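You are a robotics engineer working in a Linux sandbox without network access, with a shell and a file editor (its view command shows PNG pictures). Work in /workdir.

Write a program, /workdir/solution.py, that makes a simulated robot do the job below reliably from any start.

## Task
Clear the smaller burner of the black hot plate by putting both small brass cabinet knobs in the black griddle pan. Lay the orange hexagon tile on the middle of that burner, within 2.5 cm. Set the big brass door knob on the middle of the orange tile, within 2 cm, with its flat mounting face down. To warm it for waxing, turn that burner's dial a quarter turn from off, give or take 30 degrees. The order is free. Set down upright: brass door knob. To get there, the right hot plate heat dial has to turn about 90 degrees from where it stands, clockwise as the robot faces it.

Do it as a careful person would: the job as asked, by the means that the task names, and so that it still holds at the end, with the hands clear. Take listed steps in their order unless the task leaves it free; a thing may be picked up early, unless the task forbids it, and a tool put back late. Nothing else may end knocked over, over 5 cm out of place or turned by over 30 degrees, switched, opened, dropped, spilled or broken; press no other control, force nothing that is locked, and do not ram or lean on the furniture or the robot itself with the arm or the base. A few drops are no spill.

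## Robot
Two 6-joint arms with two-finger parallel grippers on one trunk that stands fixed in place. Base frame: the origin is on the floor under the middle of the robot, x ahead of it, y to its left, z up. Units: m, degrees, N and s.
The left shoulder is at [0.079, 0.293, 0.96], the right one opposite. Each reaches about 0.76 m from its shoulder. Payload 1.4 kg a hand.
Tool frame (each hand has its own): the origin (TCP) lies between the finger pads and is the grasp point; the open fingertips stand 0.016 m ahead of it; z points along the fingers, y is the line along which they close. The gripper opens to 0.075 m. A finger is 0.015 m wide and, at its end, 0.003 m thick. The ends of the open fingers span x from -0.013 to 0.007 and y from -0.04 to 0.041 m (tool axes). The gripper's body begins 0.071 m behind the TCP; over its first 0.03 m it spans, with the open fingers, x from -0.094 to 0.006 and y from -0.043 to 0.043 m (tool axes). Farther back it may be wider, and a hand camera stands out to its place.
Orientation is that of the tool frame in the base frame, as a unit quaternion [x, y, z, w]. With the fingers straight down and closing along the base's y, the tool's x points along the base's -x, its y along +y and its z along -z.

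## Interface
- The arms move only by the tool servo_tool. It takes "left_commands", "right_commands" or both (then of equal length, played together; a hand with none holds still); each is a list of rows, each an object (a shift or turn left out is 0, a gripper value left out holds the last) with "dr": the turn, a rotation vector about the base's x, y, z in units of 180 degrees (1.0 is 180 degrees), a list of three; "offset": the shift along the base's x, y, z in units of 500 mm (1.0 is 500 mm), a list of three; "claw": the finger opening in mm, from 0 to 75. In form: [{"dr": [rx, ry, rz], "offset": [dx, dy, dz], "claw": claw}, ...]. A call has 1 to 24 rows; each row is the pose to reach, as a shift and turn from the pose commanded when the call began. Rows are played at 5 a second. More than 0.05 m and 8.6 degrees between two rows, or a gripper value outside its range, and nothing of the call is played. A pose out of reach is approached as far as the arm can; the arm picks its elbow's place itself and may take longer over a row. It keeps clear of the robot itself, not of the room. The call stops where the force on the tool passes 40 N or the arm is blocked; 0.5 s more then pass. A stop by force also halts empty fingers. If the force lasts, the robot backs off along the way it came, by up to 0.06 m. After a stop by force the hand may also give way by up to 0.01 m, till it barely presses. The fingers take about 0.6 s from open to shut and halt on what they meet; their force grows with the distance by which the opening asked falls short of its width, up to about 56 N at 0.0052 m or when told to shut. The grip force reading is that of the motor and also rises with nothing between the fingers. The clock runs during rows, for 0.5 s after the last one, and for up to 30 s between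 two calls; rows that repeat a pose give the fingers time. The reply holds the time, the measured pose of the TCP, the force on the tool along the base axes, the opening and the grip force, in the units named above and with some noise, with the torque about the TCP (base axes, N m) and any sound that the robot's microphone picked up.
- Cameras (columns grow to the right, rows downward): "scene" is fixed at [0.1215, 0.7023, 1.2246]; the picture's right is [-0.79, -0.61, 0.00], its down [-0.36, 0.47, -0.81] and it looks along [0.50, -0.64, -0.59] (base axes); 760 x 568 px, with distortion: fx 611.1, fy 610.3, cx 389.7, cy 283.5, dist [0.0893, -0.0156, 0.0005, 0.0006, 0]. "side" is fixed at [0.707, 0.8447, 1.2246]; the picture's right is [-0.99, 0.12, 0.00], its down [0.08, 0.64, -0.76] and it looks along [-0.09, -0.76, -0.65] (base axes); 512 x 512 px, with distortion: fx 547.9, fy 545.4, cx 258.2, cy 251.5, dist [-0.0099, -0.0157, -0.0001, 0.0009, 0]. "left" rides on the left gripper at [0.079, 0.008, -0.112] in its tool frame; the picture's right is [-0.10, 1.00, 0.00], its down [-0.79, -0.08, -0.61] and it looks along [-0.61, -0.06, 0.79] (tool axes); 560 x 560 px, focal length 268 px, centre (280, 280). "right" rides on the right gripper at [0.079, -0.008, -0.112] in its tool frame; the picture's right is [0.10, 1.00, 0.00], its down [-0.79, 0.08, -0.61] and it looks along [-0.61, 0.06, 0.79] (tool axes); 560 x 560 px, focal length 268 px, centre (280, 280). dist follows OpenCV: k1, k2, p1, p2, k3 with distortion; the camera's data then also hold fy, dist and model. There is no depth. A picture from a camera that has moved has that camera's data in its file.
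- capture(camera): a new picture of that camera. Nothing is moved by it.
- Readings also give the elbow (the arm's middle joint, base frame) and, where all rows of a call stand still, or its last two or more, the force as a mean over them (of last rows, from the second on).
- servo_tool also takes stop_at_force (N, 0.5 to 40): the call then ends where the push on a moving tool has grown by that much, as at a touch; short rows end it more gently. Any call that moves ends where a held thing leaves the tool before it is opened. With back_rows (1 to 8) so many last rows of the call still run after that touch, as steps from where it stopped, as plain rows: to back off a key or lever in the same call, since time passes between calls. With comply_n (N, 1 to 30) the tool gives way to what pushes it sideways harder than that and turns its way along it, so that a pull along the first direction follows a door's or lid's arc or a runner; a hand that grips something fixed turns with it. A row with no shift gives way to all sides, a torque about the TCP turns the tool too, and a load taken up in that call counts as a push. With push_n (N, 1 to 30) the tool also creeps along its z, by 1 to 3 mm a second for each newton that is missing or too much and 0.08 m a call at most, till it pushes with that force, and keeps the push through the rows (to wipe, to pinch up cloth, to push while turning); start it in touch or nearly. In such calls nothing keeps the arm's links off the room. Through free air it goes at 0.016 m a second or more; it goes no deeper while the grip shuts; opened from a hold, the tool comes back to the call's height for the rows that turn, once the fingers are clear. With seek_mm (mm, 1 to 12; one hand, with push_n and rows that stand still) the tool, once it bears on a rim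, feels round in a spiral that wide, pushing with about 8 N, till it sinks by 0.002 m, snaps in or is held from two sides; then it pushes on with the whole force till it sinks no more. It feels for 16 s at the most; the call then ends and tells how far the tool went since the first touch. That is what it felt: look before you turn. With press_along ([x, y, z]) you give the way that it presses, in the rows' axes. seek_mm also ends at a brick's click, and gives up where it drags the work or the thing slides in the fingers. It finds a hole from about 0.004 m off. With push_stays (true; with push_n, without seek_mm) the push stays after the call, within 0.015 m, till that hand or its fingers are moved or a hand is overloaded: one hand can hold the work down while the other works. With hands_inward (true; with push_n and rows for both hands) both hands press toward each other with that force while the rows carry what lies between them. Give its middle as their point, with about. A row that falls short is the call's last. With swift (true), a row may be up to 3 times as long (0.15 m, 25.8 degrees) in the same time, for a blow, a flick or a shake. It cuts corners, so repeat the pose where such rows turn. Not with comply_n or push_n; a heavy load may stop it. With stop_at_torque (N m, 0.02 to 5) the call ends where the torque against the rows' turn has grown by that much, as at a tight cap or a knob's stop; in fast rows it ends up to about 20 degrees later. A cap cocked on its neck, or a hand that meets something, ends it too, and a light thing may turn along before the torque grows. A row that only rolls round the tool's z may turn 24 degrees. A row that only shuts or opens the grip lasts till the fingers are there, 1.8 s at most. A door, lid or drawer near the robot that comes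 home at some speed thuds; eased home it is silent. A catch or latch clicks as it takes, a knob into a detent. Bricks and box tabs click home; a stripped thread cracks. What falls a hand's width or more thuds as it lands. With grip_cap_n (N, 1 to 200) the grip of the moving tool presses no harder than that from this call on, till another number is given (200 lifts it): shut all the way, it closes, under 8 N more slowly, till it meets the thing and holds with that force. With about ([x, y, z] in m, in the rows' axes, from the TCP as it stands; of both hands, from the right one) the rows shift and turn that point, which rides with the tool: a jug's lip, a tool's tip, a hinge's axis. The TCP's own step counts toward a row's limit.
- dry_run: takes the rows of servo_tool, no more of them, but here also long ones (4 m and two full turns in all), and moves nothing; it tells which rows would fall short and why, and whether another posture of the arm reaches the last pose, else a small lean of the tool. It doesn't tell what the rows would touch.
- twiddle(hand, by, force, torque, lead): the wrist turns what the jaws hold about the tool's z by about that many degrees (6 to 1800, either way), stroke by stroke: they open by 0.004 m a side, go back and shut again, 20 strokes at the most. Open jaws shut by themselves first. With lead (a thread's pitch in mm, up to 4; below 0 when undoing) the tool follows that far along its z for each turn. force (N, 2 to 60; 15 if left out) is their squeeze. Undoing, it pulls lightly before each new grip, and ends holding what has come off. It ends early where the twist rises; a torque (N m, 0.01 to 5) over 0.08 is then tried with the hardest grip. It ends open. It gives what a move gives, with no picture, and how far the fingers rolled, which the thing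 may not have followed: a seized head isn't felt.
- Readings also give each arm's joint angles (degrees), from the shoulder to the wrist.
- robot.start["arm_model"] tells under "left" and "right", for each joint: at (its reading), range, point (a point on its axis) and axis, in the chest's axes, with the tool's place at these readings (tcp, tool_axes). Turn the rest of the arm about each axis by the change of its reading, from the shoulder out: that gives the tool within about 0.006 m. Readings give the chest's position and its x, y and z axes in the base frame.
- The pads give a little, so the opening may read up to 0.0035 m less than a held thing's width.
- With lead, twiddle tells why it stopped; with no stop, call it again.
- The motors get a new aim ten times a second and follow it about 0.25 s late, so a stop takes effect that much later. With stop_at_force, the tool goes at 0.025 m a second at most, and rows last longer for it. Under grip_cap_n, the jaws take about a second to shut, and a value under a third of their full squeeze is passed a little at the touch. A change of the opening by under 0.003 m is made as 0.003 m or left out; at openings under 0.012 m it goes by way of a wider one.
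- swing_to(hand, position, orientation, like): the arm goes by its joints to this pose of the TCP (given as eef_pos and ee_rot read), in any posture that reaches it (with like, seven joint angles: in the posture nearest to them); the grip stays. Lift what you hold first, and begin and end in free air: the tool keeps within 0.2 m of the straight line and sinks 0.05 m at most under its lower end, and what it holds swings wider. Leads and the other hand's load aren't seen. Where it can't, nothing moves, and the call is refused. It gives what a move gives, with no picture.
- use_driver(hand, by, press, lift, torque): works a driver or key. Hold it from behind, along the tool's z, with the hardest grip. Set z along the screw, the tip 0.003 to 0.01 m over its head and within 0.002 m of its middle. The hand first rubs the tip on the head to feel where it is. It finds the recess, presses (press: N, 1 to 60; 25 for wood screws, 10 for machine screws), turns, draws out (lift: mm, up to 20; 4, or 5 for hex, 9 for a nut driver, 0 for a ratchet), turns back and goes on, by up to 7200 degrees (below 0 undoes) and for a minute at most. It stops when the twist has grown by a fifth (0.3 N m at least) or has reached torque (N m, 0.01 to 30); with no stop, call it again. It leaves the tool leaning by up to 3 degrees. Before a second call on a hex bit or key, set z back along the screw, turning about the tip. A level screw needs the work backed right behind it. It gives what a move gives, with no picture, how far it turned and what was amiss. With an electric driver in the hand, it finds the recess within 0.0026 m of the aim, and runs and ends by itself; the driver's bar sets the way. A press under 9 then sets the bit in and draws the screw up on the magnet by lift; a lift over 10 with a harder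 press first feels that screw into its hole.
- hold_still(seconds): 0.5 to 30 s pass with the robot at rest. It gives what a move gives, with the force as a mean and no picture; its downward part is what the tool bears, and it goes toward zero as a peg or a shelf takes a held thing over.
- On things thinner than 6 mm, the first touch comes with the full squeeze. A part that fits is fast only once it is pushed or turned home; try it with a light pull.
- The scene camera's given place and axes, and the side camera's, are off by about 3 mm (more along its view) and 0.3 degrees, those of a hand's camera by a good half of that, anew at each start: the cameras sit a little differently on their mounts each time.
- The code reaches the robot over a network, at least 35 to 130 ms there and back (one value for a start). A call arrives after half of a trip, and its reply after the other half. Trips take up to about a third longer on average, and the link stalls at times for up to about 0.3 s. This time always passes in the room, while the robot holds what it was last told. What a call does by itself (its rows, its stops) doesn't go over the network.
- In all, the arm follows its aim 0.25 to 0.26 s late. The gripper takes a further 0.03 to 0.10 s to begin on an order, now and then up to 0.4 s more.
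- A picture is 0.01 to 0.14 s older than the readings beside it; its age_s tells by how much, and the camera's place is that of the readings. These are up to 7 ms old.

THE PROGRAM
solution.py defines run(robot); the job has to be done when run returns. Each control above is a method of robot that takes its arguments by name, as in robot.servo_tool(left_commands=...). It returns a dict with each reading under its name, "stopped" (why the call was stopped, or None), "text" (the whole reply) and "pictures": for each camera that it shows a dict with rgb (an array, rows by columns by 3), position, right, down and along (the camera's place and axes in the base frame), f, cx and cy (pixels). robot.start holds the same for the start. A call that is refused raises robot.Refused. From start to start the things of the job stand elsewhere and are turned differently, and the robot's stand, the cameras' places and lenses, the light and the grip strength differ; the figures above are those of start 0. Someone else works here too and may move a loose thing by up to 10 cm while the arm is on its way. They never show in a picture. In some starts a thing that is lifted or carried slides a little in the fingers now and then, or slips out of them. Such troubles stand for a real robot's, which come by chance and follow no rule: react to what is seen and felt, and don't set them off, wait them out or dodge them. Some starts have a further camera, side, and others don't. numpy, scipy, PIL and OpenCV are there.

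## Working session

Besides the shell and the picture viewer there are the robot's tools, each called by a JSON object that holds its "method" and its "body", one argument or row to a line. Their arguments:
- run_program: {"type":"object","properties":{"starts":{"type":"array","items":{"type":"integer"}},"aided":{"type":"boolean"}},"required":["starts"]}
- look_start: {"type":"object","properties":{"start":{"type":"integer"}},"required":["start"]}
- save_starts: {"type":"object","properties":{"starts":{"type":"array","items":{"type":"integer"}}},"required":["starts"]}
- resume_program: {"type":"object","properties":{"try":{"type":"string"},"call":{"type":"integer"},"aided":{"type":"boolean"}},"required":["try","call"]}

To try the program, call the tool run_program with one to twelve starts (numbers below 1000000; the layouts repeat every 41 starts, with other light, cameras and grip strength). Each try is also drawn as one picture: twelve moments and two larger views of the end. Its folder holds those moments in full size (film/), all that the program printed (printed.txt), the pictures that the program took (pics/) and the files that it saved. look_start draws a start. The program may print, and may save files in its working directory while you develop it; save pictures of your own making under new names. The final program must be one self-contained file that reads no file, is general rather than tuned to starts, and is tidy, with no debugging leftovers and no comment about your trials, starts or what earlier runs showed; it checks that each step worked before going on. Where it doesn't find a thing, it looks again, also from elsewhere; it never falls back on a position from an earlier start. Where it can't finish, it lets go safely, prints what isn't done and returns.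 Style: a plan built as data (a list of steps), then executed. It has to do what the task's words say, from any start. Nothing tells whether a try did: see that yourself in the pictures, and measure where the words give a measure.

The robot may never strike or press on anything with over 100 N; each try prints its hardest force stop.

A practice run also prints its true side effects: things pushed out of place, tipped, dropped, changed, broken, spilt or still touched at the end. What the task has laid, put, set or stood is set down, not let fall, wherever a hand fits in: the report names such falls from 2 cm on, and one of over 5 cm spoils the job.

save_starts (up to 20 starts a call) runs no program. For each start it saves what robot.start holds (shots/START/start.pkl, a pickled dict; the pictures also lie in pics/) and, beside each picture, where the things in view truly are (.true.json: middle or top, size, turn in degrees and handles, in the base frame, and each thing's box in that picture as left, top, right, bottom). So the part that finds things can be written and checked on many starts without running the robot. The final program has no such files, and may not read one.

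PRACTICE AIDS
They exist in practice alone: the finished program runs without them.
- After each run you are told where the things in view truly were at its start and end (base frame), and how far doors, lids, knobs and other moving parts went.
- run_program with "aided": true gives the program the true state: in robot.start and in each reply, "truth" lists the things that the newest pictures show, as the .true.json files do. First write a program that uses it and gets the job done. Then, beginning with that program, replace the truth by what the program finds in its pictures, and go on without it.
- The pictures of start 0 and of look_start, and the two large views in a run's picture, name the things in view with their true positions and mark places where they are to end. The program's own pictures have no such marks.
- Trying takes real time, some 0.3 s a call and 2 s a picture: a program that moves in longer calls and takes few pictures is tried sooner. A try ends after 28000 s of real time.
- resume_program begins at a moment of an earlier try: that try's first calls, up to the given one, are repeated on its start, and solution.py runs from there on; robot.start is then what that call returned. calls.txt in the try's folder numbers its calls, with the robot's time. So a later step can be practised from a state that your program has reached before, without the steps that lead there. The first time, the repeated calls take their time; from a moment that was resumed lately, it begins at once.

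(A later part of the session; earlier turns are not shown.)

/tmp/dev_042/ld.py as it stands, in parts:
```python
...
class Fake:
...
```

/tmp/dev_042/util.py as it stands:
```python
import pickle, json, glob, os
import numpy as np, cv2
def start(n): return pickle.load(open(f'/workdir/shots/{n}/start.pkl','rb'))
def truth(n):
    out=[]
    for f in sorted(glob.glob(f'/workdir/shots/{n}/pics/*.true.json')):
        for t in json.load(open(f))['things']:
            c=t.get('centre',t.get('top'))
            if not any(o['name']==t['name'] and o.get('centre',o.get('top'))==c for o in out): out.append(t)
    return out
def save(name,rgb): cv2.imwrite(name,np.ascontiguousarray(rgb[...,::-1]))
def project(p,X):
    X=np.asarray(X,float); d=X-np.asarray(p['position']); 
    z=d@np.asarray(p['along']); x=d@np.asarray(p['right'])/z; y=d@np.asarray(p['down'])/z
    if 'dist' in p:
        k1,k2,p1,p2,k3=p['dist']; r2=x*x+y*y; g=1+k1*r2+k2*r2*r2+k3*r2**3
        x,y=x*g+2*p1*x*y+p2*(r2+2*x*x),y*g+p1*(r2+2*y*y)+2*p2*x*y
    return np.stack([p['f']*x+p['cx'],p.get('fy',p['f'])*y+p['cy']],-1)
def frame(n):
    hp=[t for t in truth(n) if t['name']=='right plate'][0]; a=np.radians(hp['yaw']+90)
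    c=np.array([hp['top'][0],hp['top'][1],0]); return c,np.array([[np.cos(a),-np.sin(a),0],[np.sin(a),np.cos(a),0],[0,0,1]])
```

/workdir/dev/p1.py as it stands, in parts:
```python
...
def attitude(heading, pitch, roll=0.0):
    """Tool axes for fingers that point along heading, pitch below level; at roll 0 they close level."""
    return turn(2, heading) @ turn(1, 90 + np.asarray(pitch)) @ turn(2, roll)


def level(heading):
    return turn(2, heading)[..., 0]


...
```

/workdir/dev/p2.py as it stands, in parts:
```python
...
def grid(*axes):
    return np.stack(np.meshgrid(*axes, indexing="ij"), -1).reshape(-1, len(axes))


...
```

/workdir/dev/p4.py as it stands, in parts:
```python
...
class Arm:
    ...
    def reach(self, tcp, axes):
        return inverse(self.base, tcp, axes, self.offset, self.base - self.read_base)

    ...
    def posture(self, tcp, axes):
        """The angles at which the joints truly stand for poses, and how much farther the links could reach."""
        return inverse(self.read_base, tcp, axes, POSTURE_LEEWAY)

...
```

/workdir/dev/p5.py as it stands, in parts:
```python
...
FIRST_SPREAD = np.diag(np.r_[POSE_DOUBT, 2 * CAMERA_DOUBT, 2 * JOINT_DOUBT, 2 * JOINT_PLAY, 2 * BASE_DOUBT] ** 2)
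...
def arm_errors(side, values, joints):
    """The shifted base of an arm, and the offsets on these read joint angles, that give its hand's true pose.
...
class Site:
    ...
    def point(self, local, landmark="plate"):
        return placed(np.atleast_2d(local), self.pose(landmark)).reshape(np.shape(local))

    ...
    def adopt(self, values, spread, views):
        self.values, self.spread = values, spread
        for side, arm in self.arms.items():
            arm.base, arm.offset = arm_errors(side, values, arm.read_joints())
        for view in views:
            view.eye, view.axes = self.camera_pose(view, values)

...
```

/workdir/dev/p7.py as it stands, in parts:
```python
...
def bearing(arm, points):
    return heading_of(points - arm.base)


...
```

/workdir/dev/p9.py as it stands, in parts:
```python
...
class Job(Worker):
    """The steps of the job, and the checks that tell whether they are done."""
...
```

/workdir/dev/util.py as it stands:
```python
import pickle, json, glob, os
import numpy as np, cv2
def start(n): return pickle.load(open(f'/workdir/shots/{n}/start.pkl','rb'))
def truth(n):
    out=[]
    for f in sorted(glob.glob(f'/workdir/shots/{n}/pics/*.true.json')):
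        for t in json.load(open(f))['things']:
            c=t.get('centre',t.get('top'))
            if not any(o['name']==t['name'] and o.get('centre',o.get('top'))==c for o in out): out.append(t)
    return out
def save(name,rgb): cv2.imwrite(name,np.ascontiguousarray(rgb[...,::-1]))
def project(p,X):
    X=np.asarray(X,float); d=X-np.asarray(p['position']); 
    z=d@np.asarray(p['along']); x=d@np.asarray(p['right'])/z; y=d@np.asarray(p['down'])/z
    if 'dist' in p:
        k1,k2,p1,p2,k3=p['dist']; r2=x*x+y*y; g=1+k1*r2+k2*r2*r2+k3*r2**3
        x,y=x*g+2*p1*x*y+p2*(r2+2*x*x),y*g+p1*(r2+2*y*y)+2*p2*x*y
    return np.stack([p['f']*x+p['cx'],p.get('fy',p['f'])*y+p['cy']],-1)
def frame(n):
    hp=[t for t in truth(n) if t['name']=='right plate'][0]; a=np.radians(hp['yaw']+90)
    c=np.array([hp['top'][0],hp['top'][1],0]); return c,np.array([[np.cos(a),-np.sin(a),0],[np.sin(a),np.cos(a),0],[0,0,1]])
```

```bash
cd /workdir/dev && cat > t66.py <<'E'
from ld import *
import pickle,re
V=pickle.load(open('vals41.pkl','rb'))
# disturbances
seen={}
for d in sorted(glob.glob('../runs/0[2-4]*')):
    n=int(d.split('start')[1]); t=open(d+'/printed.txt').read()
    if 'aim' not in t: continue
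    c,R=frame(n%41); pre=t.split('grip')[0] if 'no longer' not in t.split('took')[0] else t.split('took')[0]
    K=[np.array(eval(m)) for m in re.findall(r'TRUE cabinet knob (\[.*?\])',pre)]
    L=[(k-c)@R*1e3 for k in K]; new=[l[:2].round() for l in L if min(np.hypot(l[0]+50,l[1]-15),np.hypot(l[0]-10,l[1]-35))>8]
    seen.setdefault(n,[]).append(new[0].astype(int).tolist() if new else None)
print({k:v[-1] if not any(v) else [x for x in v if x][0] for k,v in sorted(seen.items())})
def margin(arm,p):
    """how far the fingertips can get beyond the axis of a knob whose top is at p"""
    best=-1
    for over in np.arange(.06,-.04,-.001):
        turned,pitch=grid(np.arange(-30,31,7.5),np.arange(24,60,4)).T; ax=attitude(bearing(arm,p)+turned,pitch)
        tcp=p-.003*Z+over*level(bearing(arm,p)+turned)-ax@[-0.0,0,.0145]
        if np.minimum(arm.reach(tcp,ax)[1],arm.posture(tcp,ax)[1]).max()>0: return over*1e3
    return -40
for n in range(41):
    j=Job(Fake(n)); S=j.site; S.adopt(V[n],FIRST_SPREAD,[])
    for a in j.arms: a.base,a.offset=arm_errors(a.side,V[n],np.array([0,112,10,30,0,0.]))
    c,R=frame(n)
    m=[[margin(a,S.point([*k,.1])) for a in j.arms] for k in ((.01,.035),(.045,0),(.03,-.03))]
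    if max(m[1])<15: print(n,c[:2]*1e3,np.array(m).round().tolist())
E
OMP_NUM_THREADS=1 python t66.py
```

```text
{0: [-14, -35], 1: [-19, -30], 2: None, 3: [-9, -36], 4: None, 5: None, 6: None, 7: None, 8: None, 9: None, 10: None, 11: None, 12: [-10, -38], 13: None, 14: None, 17: None, 18: [3, -46], 20: [26, -21], 21: None, 27: None, 28: None, 32: [-26, -32], 36: None, 83: [-16, -29], 90: None, 97: None, 101: [-14, -34], 103: None, 105: None, 106: None, 107: None, 116: [-35, -11], 117: [6, -21], 120: [-5, -13], 122: None}
0 [640.  15.] [[7.0, -24.0], [-39.0, -37.0], [-39.0, -11.0]]
3 [640. 115.] [[58.0, -40.0], [15.0, -40.0], [20.0, -40.0]]
5 [640.  15.] [[20.0, -18.0], [-26.0, -32.0], [-26.0, -5.0]]
6 [640. -85.] [[-22.0, 26.0], [-40.0, 6.0], [-40.0, 29.0]]
7 [640.  15.] [[26.0, -19.0], [-20.0, -33.0], [-20.0, -6.0]]
11 [640.  15.] [[25.0, -21.0], [-21.0, -35.0], [-21.0, -8.0]]
17 [640.  15.] [[-11.0, -32.0], [-40.0, -40.0], [-40.0, -19.0]]
18 [640. -35.] [[-4.0, 4.0], [-40.0, -13.0], [-40.0, 12.0]]
19 [640.  15.] [[23.0, -33.0], [-23.0, -40.0], [-23.0, -20.0]]
20 [690.  65.] [[-9.0, -40.0], [-40.0, -40.0], [-40.0, -40.0]]
21 [640. -35.] [[5.0, 5.0], [-40.0, -12.0], [-40.0, 14.0]]
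22 [590. -35.] [[46.0, 28.0], [-2.0, 12.0], [-5.0, 37.0]]
23 [640. -85.] [[-40.0, 21.0], [-40.0, 1.0], [-40.0, 24.0]]
25 [640. 115.] [[49.0, -40.0], [6.0, -40.0], [12.0, -40.0]]
27 [640.  15.] [[25.0, -18.0], [-21.0, -32.0], [-21.0, -5.0]]
29 [590. -35.] [[49.0, 25.0], [1.0, 9.0], [-2.0, 34.0]]
31 [640. -85.] [[-29.0, 25.0], [-40.0, 5.0], [-40.0, 28.0]]
32 [640.  15.] [[28.0, -20.0], [-19.0, -33.0], [-18.0, -7.0]]
35 [640. -35.] [[5.0, -15.0], [-40.0, -32.0], [-40.0, -7.0]]
37 [590. -35.] [[27.0, 26.0], [-21.0, 9.0], [-24.0, 34.0]]
```

```bash
cd /workdir/dev; cat mk.sh; wc -l p*.py wrap.py; cat p1.py p2.py p3.py
```

```text
#!/bin/bash
cd /workdir/dev; cat p[1-9].py > ../solution.py; [ "$1" = clean ] || cat wrap.py >> ../solution.py; python -m pyflakes ../solution.py 2>/dev/null; python -c "import ast;ast.parse(open('/workdir/solution.py').read())"; wc -l ../solution.py
   143 p1.py
   181 p2.py
    79 p3.py
   190 p4.py
   233 p5.py
   173 p6.py
   335 p7.py
   219 p8.py
   268 p9.py
     2 pm.py
    30 pv.py
    10 pv2.py
    18 pv3.py
     9 pv4.py
    11 pv5.py
    16 pv6.py
    12 pv7.py
    17 pv8.py
    26 pv9.py
    82 wrap.py
  2054 total
"""Clear the small burner, lay the tile on it, stand the door knob on the tile and turn the burner's dial.

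Lengths are in metres and angles in degrees. Positions are in the robot's base frame unless said otherwise.
"""
from contextlib import suppress
from dataclasses import dataclass, replace

import cv2
import numpy as np
from scipy.spatial.transform import Rotation

X, Y, Z = np.eye(3)


class Trouble(Exception):
    """A step did not go as planned."""


class Slip(Trouble):
    """The robot reports that a thing has left the fingers."""


# ---------------------------------------------------------------- geometry and arm kinematics

SIDES = {"left": 1, "right": -1}
UPPER_ARM, FOREARM, WRIST_LINK, WRIST_KINK = 0.264, 0.2522, 0.074, 13.76
WRIST_TO_TCP = np.array([0.044, 0.0, 0.1663])
JOINT_LOW = np.array([-100.0, -85.0, 7.0, -86.0, -86.0, -116.0])
JOINT_HIGH = np.array([100.0, 116.5, 135.0, 86.0, 86.0, 116.0])
LEAN = FOREARM / (UPPER_ARM + FOREARM)
BEND_ALONE = np.array([0.0, -LEAN, 1.0, LEAN - 1, 0.0, 0.0])
LEAST_GIVE = 1.5


def turn(axis, degrees):
    """Rotation matrices about axis 0, 1 or 2, one for each angle."""
    angle = np.radians(degrees)
    matrix = np.zeros(np.shape(angle) + (3, 3))
    i, j = (axis + 1) % 3, (axis + 2) % 3
    matrix[..., axis, axis] = 1
    matrix[..., i, i] = matrix[..., j, j] = np.cos(angle)
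    matrix[..., j, i] = np.sin(angle)
    matrix[..., i, j] = -np.sin(angle)
    return matrix


def spin(vector):
    """The rotation matrix of a rotation vector in degrees."""
    return Rotation.from_rotvec(vector, degrees=True).as_matrix()


def spin_between(start, end):
    """The rotation vector in degrees that turns the axes start into the axes end."""
    return Rotation.from_matrix(end @ np.swapaxes(start, -1, -2)).as_rotvec(degrees=True)


def attitude(heading, pitch, roll=0.0):
    """Tool axes for fingers that point along heading, pitch below level; at roll 0 they close level."""
    return turn(2, heading) @ turn(1, 90 + np.asarray(pitch)) @ turn(2, roll)


def level(heading):
    return turn(2, heading)[..., 0]


def heading_of(vector):
    return np.degrees(np.arctan2(vector[..., 1], vector[..., 0]))


def square_to(vector):
    """Two unit vectors at right angles to a vector and to each other."""
    return np.linalg.svd([vector])[2][1:]


def flat_distance(a, b):
    return np.linalg.norm((np.asarray(a) - b)[..., :2], axis=-1)


def arm_base(side):
    return np.array([0.06, 0.3 * SIDES[side], 0.96])


def skeleton(base, joints):
    """Shoulder, elbow, first wrist joint, second wrist joint and the tool's axes."""
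    swivel, lift, bend, nod, wag, roll = np.moveaxis(np.asarray(joints, float), -1, 0)
    plane = turn(2, swivel)
    hand = plane @ turn(1, lift + bend + WRIST_KINK + nod)
    shoulder = base + 0.02 * plane[..., 0]
    elbow = shoulder + UPPER_ARM * (plane @ turn(1, lift))[..., 2]
    wrist = elbow + FOREARM * (plane @ turn(1, lift + bend))[..., 2]
    return shoulder, elbow, wrist, wrist + WRIST_LINK * hand[..., 2], hand @ turn(0, wag) @ turn(2, roll)


def forward(base, joints):
    """The TCP and the tool's axes at these joint angles."""
    *_, wrist, axes = skeleton(base, joints)
    return wrist + axes @ WRIST_TO_TCP, axes


def elbow_give(shift, joints):
    """The part of a base shift that lies along the arm, in square degrees of the elbow's bend.

    The elbow bends by this over its angle to make up that part, which leaves a stretched arm too short.
    """
    along = (turn(2, joints[..., 0]) @ turn(1, joints[..., 1] + LEAN * joints[..., 2]))[..., 2]
    return np.abs((shift * along).sum(-1)) * (1 / UPPER_ARM + 1 / FOREARM) * np.degrees(1) ** 2


def shortened(shift, joints):
    """The joint angles that show how far an arm with a shifted base truly reaches."""
    give = elbow_give(shift, joints)
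    bend = np.maximum(joints[..., 2], np.sqrt(give))
    return joints + (np.hypot(bend, give / bend) - joints[..., 2])[..., None] * BEND_ALONE


def lengthened(shift, joints):
    """The inverse of shortened."""
    give, square = elbow_give(shift, joints), joints[..., 2] ** 2 / 2
    bend = np.sqrt(np.maximum(square + np.sqrt(np.maximum(square ** 2 - give ** 2, 0)), LEAST_GIVE * give))
    return joints + (bend - joints[..., 2])[..., None] * BEND_ALONE


def inverse(base, tcp, axes, offset, shift=0.0):
    """The joint angles that come nearest to tool poses, and how much farther the arm could reach (below 0: too far).

    The joints' ranges are moved by the offset; the base stands off its true place by the shift.
    """
    wrist = tcp - axes @ WRIST_TO_TCP - base
    swivel = heading_of(wrist)
    rest = turn(2, -swivel) @ axes
    slope = np.arctan2(rest[..., 0, 2], rest[..., 2, 2]) % (2 * np.pi)
    wag = -np.arcsin(np.clip(rest[..., 1, 2], -1, 1))
    roll = np.arctan2(rest[..., 1, 0], rest[..., 1, 1])
    out = np.hypot(wrist[..., 0], wrist[..., 1]) - 0.02 - WRIST_LINK * np.sin(slope)
    up = wrist[..., 2] - WRIST_LINK * np.cos(slope)
    span, aim = np.hypot(out, up), np.degrees(np.arctan2(out, up)) % 360
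    give = elbow_give(shift, np.stack([swivel, aim, 0 * aim], -1))
    least = np.maximum(np.clip((aim - JOINT_HIGH[1] - offset[1]) / LEAN, JOINT_LOW[2], 150), np.sqrt(LEAST_GIVE * give))
    longest = np.abs(UPPER_ARM + FOREARM * np.exp(1j * np.radians(np.hypot(least, give / least))))
    bend = np.arccos(np.maximum((np.minimum(span, longest) ** 2 - UPPER_ARM ** 2 - FOREARM ** 2) / (2 * UPPER_ARM * FOREARM), -1))
    lift = np.radians(aim) - np.arctan2(FOREARM * np.sin(bend), UPPER_ARM + FOREARM * np.cos(bend))
    nod = slope - lift - bend - np.radians(WRIST_KINK)
    return np.stack([swivel, *np.degrees([lift, bend, nod, wag, roll])], -1), longest - span


# ---------------------------------------------------------------- pictures

NEAR, FAR, ALL_ROUND = 1, -1, 0
DARK, BRIGHT, EITHER = 1, -1, 0
SHAPE_DOUBT, MARK_DOUBT = 0.0012, 0.003


class View:
    """A picture without lens distortion, its camera's place (eye) and axes (right, down, along as columns)."""

    def __init__(self, picture):
        self.focal = np.array([picture["f"], picture.get("fy", picture["f"])])
        self.middle = np.array([picture["cx"], picture["cy"]]) - 0.5
        lens = np.array([[self.focal[0], 0, self.middle[0]], [0, self.focal[1], self.middle[1]], [0, 0, 1]])
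        dist = np.array(picture.get("dist", np.zeros(5)), float)
        rgb = np.ascontiguousarray(picture["rgb"][..., :3], np.uint8)
        self.size = np.array(rgb.shape[1::-1])
        inside = cv2.undistort(np.full(rgb.shape[:2], 255, np.uint8), lens, dist) // 250
        self.free = cv2.erode(inside, np.ones((7, 7), np.uint8), borderValue=0)
        self.eye = np.array(picture["position"], float)
        self.axes = Rotation.from_matrix(np.transpose([picture["right"], picture["down"], picture["along"]])).as_matrix()
        rgb = cv2.GaussianBlur(cv2.undistort(rgb, lens, dist).astype(np.float32), (0, 0), 0.6)
        self.tone = np.sqrt(rgb.mean(-1) + 4)
        self.colours, self.blue = self.colour_maps(rgb); self.rgb = rgb
        self.plain = (1 - sum(self.colours.values())) * (rgb.max(-1) < 240)

    @staticmethod
    def colour_maps(rgb):
        """How surely each pixel is brass or orange, and how surely blue, once the light's colour cast is taken out."""
        high = rgb.max(-1)
        grey = (high < 245) & (high - rgb.min(-1) < 0.33 * high)
        white = rgb[grey & (high >= np.percentile(high[grey], 75))].mean(0)
        red, green, blue = np.moveaxis(rgb / white, -1, 0)
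        warm = np.clip(((red - blue) / (red + 0.08) - 0.16) / 0.24, 0, 1)
        yellow = np.clip(((green - blue) / np.maximum(red - blue, 0.01) - 0.42) / 0.14, 0, 1)
        pink = np.clip(((red - green) / (red + 0.5) - 0.06) / 0.08, 0, 1)
        colours = {"brass": warm * yellow * (green < 1.05 * red), "orange": np.maximum(warm, pink) * (1 - yellow) * (green > 0.3 * red)}
        return colours, np.clip(((blue - red) / (blue + 0.08) - 0.08) / 0.3, 0, 1)

    def pixels(self, points, eye=None, axes=None):
        """Where points show; those behind the camera land far outside the picture."""
        local = (points - (self.eye if eye is None else eye)) @ (self.axes if axes is None else axes)
        depth = local[..., 2:]
        return np.where(depth > 0.01, local[..., :2] / np.maximum(depth, 0.01) * self.focal + self.middle, -1e4)

    def rays(self, pixels):
        flat = (pixels - self.middle) / self.focal
        return np.concatenate([flat, np.ones_like(flat[..., :1])], -1) @ self.axes.T

    def at_height(self, pixel, height):
        ray = self.rays(pixel)
        return self.eye + ray * (height - self.eye[2]) / min(ray[2], -1e-3)

    def sample(self, image, pixels):
        """The image at these pixels; beyond the picture its border, which is never free."""
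        column, row = np.moveaxis(np.clip(np.rint(pixels), 0, self.size - 1).astype(int), -1, 0)
        return image[row, column]

    def cover(self, points):
        """Leave out what the convex hull of these points hides."""
        pixels = self.pixels(points)
        pixels = pixels[np.abs(pixels).max(-1) < 9e3]
        if len(pixels) > 2:
            cv2.fillConvexPoly(self.free, cv2.convexHull(pixels.astype(np.int32)), 0)

    def edge_field(self, blur):
        """For each pixel the way toward the brighter side, and the edge's way without that sign (angle doubled)."""
        grey = cv2.GaussianBlur(self.tone, (0, 0), 1.0)
        slope = (cv2.Sobel(grey, -1, 1, 0) + 1j * cv2.Sobel(grey, -1, 0, 1)) / 8
        way = slope / (np.abs(slope) + 1e-6)
        crest = cv2.Canny(np.int16(slope.real * 1000), np.int16(slope.imag * 1000), 60, 120, L2gradient=True) > 0
        strength = np.minimum(np.abs(slope), 0.5) * crest * self.free
        parts = np.stack([way * strength, way ** 2 * strength], -1).astype(np.complex64)
        return cv2.GaussianBlur(parts.view(np.float32), (0, 0), blur).view(np.complex64)

    def nearest_edges(self, marks, reach):
        """How far the best edge lies outside each traced mark, in pixels, and how much it counts."""
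        steps = np.arange(-reach - 1, reach + 1.01, 0.5)
        pixels, outward, contrast = marks[:, None, :2], marks[:, None, 2:4], marks[:, 4:5]
        profile = 0
        for shift in (-2, 0, 2):
            places = (pixels + steps[:, None] * outward + shift * outward[..., ::-1] * [-1, 1]).astype(np.float32)
            profile = profile + cv2.remap(self.tone, places, None, cv2.INTER_LINEAR, borderMode=cv2.BORDER_REPLICATE) / 3
        rise = profile[:, 2:] - profile[:, :-2]
        rise = np.where(contrast == EITHER, np.abs(rise), rise * contrast)
        before, here, after = rise[:, :-2], rise[:, 1:-1], rise[:, 2:]
        merit = here * (here >= before) * (here >= after) * np.exp(-0.5 * (steps[2:-2] / reach) ** 2)
        best = np.arange(len(marks)), merit.argmax(1)
        fine = 0.25 * (before[best] - after[best]) / np.minimum(before[best] - 2 * here[best] + after[best], -1e-6)
        found = merit[best] > 0
        return steps[2:-2][best[1]] + fine * found, np.clip((here[best] - 0.12) / 0.4, 0, 1) * found


def grid(*axes):
    return np.stack(np.meshgrid(*axes, indexing="ij"), -1).reshape(-1, len(axes))


def circle(radius, height=0.0, count=16):
    return radius * level(np.arange(count) * 360 / count) + height * Z


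def rectangle(front, back, right, left, height=0.0):
    return np.array([(front, right, height), (back, right, height), (back, left, height), (front, left, height)])


def placed(points, poses):
    """Points of a thing's own frame, for poses given as x, y, z and heading."""
    poses = np.asarray(poses, float)
    return points @ np.swapaxes(turn(2, poses[..., 3]), -1, -2) + poses[..., None, :3]


def outline(corners, shows=ALL_ROUND, inside=EITHER, spacing=0.01, closed=True):
    """Marks along a level polygon that runs anticlockwise.

    Each holds a point, one just ahead of it, on which side of the thing it shows and how the inside looks.
    """
    corners = np.asarray(corners, float)
    marks = []
    for start, end in list(zip(corners, np.roll(corners, -1, 0)))[:None if closed else -1]:
        length = np.linalg.norm(end - start)
        count = max(int(length / spacing), 1)
        for part in (np.arange(count) + 0.5) / count:
            point = start + part * (end - start)
            marks.append([*point, *(point + 0.0005 * (end - start) / length), shows, inside])
    return np.array(marks)


def trace(marks, poses, view, eye=None, axes=None):
    """For each pose and mark: its pixel (far outside if hidden), the way outward, the inside's look, pixels a metre."""
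    points, ahead = placed(marks[:, :3], poses), placed(marks[:, 3:6], poses)
    way, sight = ahead - points, (view.eye if eye is None else eye) - points
    shown = (way[..., 1] * sight[..., 0] - way[..., 0] * sight[..., 1]) * marks[:, 6] >= 0
    pixels = view.pixels(points, eye, axes)
    outward = (view.pixels(ahead, eye, axes) - pixels)[..., ::-1] * [-1, 1]
    outward /= np.linalg.norm(outward, axis=-1, keepdims=True) + 1e-9
    return np.dstack([np.where(shown[..., None], pixels, -1e4), outward, np.broadcast_to(marks[:, 7], shown.shape),
                      view.focal[0] / np.linalg.norm(sight, axis=-1)])


def edge_scores(views, draw, trials, blur):
    """For each trial, how well the marks that draw(view, trials) traces lie on edges."""
    scores = np.zeros(len(trials))
    for view in views:
        ways = view.edge_field(blur)
        for batch in np.array_split(np.arange(len(trials)), len(trials) // 1000 + 1):
            marks = draw(view, trials[batch])
            back = marks[..., 2] - 1j * marks[..., 3]
            seen = view.sample(ways, marks[..., :2])
            match = np.where(marks[..., 4] == EITHER, seen[..., 1] * back ** 2, seen[..., 0] * back * marks[..., 4])
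            scores[batch] += match.real.sum(-1)
    return scores


def fit_edges(views, draw, prior, spread, guess, reaches=(6, 4, 2.5, 2)):
    """Fit values, with a prior and its covariance, so that the traced marks lie on edges.

    Returns the values, their covariance, how many marks found an edge and how many were in sight.
    """
    values = np.array(guess, float)
    firmness = np.linalg.inv(spread)
    nudges = np.sqrt(np.diag(spread)) / 100
    for reach in reaches:
        found = [np.zeros((0, len(values) + 3))]
        for view in views:
            marks = draw(view, values + np.r_[[0 * nudges], np.diag(nudges)])
            marks = marks[:, view.sample(view.free, marks[..., :2]).all(0)]
            if marks.size:
                slopes = ((marks[1:, :, :2] - marks[0, :, :2]) * marks[0, :, 2:4]).sum(-1).T / nudges
                found.append(np.column_stack([*view.nearest_edges(marks[0], reach + 1), marks[0, :, 5], slopes]))
        found = np.concatenate(found)
        misses, weights, scales, slopes = *found[:, :3].T, found[:, 3:]
        change = np.zeros(len(values))
        for width in np.maximum(reach / np.array([1, 2, 3, 3]), 1):
            trust = weights / (1 + ((misses - slopes @ change) / np.maximum(width, SHAPE_DOUBT * scales)) ** 2) ** 2
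            pull = slopes.T * trust / (1 + (MARK_DOUBT * scales) ** 2)
            covariance = np.linalg.inv(pull @ slopes + firmness)
            change = covariance @ (pull @ misses + firmness @ (prior - values))
        values = values + change
    return values, covariance, trust.sum(), len(trust)


# ---------------------------------------------------------------- clearance

BEAM_MIDDLE, BEAM_HALF = np.array([0.0, 0.0, 0.824]), np.array([0.15, 0.42, 0.028])


def hand_balls(opening):
    """Balls (x, y, z, radius; tool axes) that cover the hand, its camera first, with the room they should keep."""
    body = [(0.086, 0.0, -0.122, 0.021), (0.02, 0.0, -0.12, 0.01), (0.05, 0.0, -0.12, 0.01)]
    body += [(-0.044, 0.0, z, 0.036) for z in (-0.11, -0.15, -0.185)]
    body += [(x, y, z, 0.005) for x in (0.006, -0.044, -0.094) for y in (-0.043, 0, 0.043) for z in (-0.071, -0.09)]
    finger = np.array([(x, y, 0.016 - back, 0.04 * back) for back in (0.0, 0.012, 0.025, 0.04, 0.058, 0.076)
                       for x in (0.006, -0.008 - back / 2, -0.008 - back) for y in (0, 0.003 + 0.28 * back)])
    finger[:, 1] += opening / 2
    return np.r_[body, finger, finger * [1, -1, 1, 1]]


@dataclass
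class Solid:
    """An upright box (two half sizes), cylinder (one) or tube (with a hollow) that the arms keep clear of."""
    centre: np.ndarray
    half: tuple
    top: float
    heading: float = 0.0
    hollow: float = 0.0

    def rim_distance(self, points):
        """The level distance of points from the outline, below 0 inside."""
        local = (points - self.centre) @ turn(2, self.heading)[:, :2]
        if len(self.half) == 2:
            over = np.abs(local) - self.half
            return np.linalg.norm(np.maximum(over, 0), axis=-1) + np.minimum(over.max(-1), 0)
        radius = np.linalg.norm(local, axis=-1)
        return np.maximum(radius - self.half[0], self.hollow - radius) if self.hollow else radius - self.half[0]

    def distance(self, points):
        aside, above = self.rim_distance(points), points[..., 2] - self.top
        return np.hypot(np.maximum(aside, 0), np.maximum(above, 0)) + np.minimum(np.maximum(aside, above), 0)


def arm_balls(base, joints, balls):
    """The middles and radii of the balls on the tool, then of those that cover the arm up to the elbow."""
    _, elbow, wrist, knuckle, axes = skeleton(base, joints)
    tool = (knuckle + axes @ WRIST_TO_TCP)[..., None, :] + balls[:, :3] @ np.swapaxes(axes, -1, -2)
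    links = [(wrist + knuckle) / 2] + [wrist + (elbow - wrist) * part for part in np.linspace(0, 1, 5)]
    return np.concatenate([tool, np.stack(links, -2)], -2), np.r_[balls[:, 3], 0.045, 0.052, 0.04, 0.044, 0.052, 0.065]


def clearance(base, joints, balls, solids):
    """The least room between the arm, with these balls on its tool, and the solids."""
    points, radii = arm_balls(base, joints, balls)
    return np.min([(solid.distance(points) - radii).min(-1) for solid in solids], axis=0)


def body_clearance(base, joints, balls):
    """The least room to the beam that bears the arms, and between the hand's camera and the upper arm."""
    points, radii = arm_balls(base, joints, balls)
    beam = np.linalg.norm(np.maximum(np.abs(points - BEAM_MIDDLE) - BEAM_HALF, 0), axis=-1) - radii
    shoulder, elbow = skeleton(base, joints)[:2]
    upper_arm = np.linalg.norm(np.linspace(shoulder, elbow, 9) - points[..., 0, :], axis=-1).min(0) - 0.058
    return np.minimum(beam.min(-1), upper_arm)


def support(solids, points):
    """The height of the highest solid under points."""
    return np.max([np.where(solid.rim_distance(points) < 0, solid.top, -1) for solid in solids], axis=0)


def even(solids, spots, radius):
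    """Whether the support is at one height for that far round each spot."""
    return (support(solids, spots[:, None] + circle(radius)) == support(solids, spots)[:, None]).all(1)


def in_sight(points, eye, solids):
    """Which points none of the solids hides from an eye."""
    way = eye - points
    rays = points + np.arange(0.01, 0.3, 0.01)[:, None, None] / np.maximum(np.linalg.norm(way, axis=-1, keepdims=True), 0.3) * way
    return np.min([solid.distance(rays).min(0) for solid in solids], axis=0) > -0.002
```

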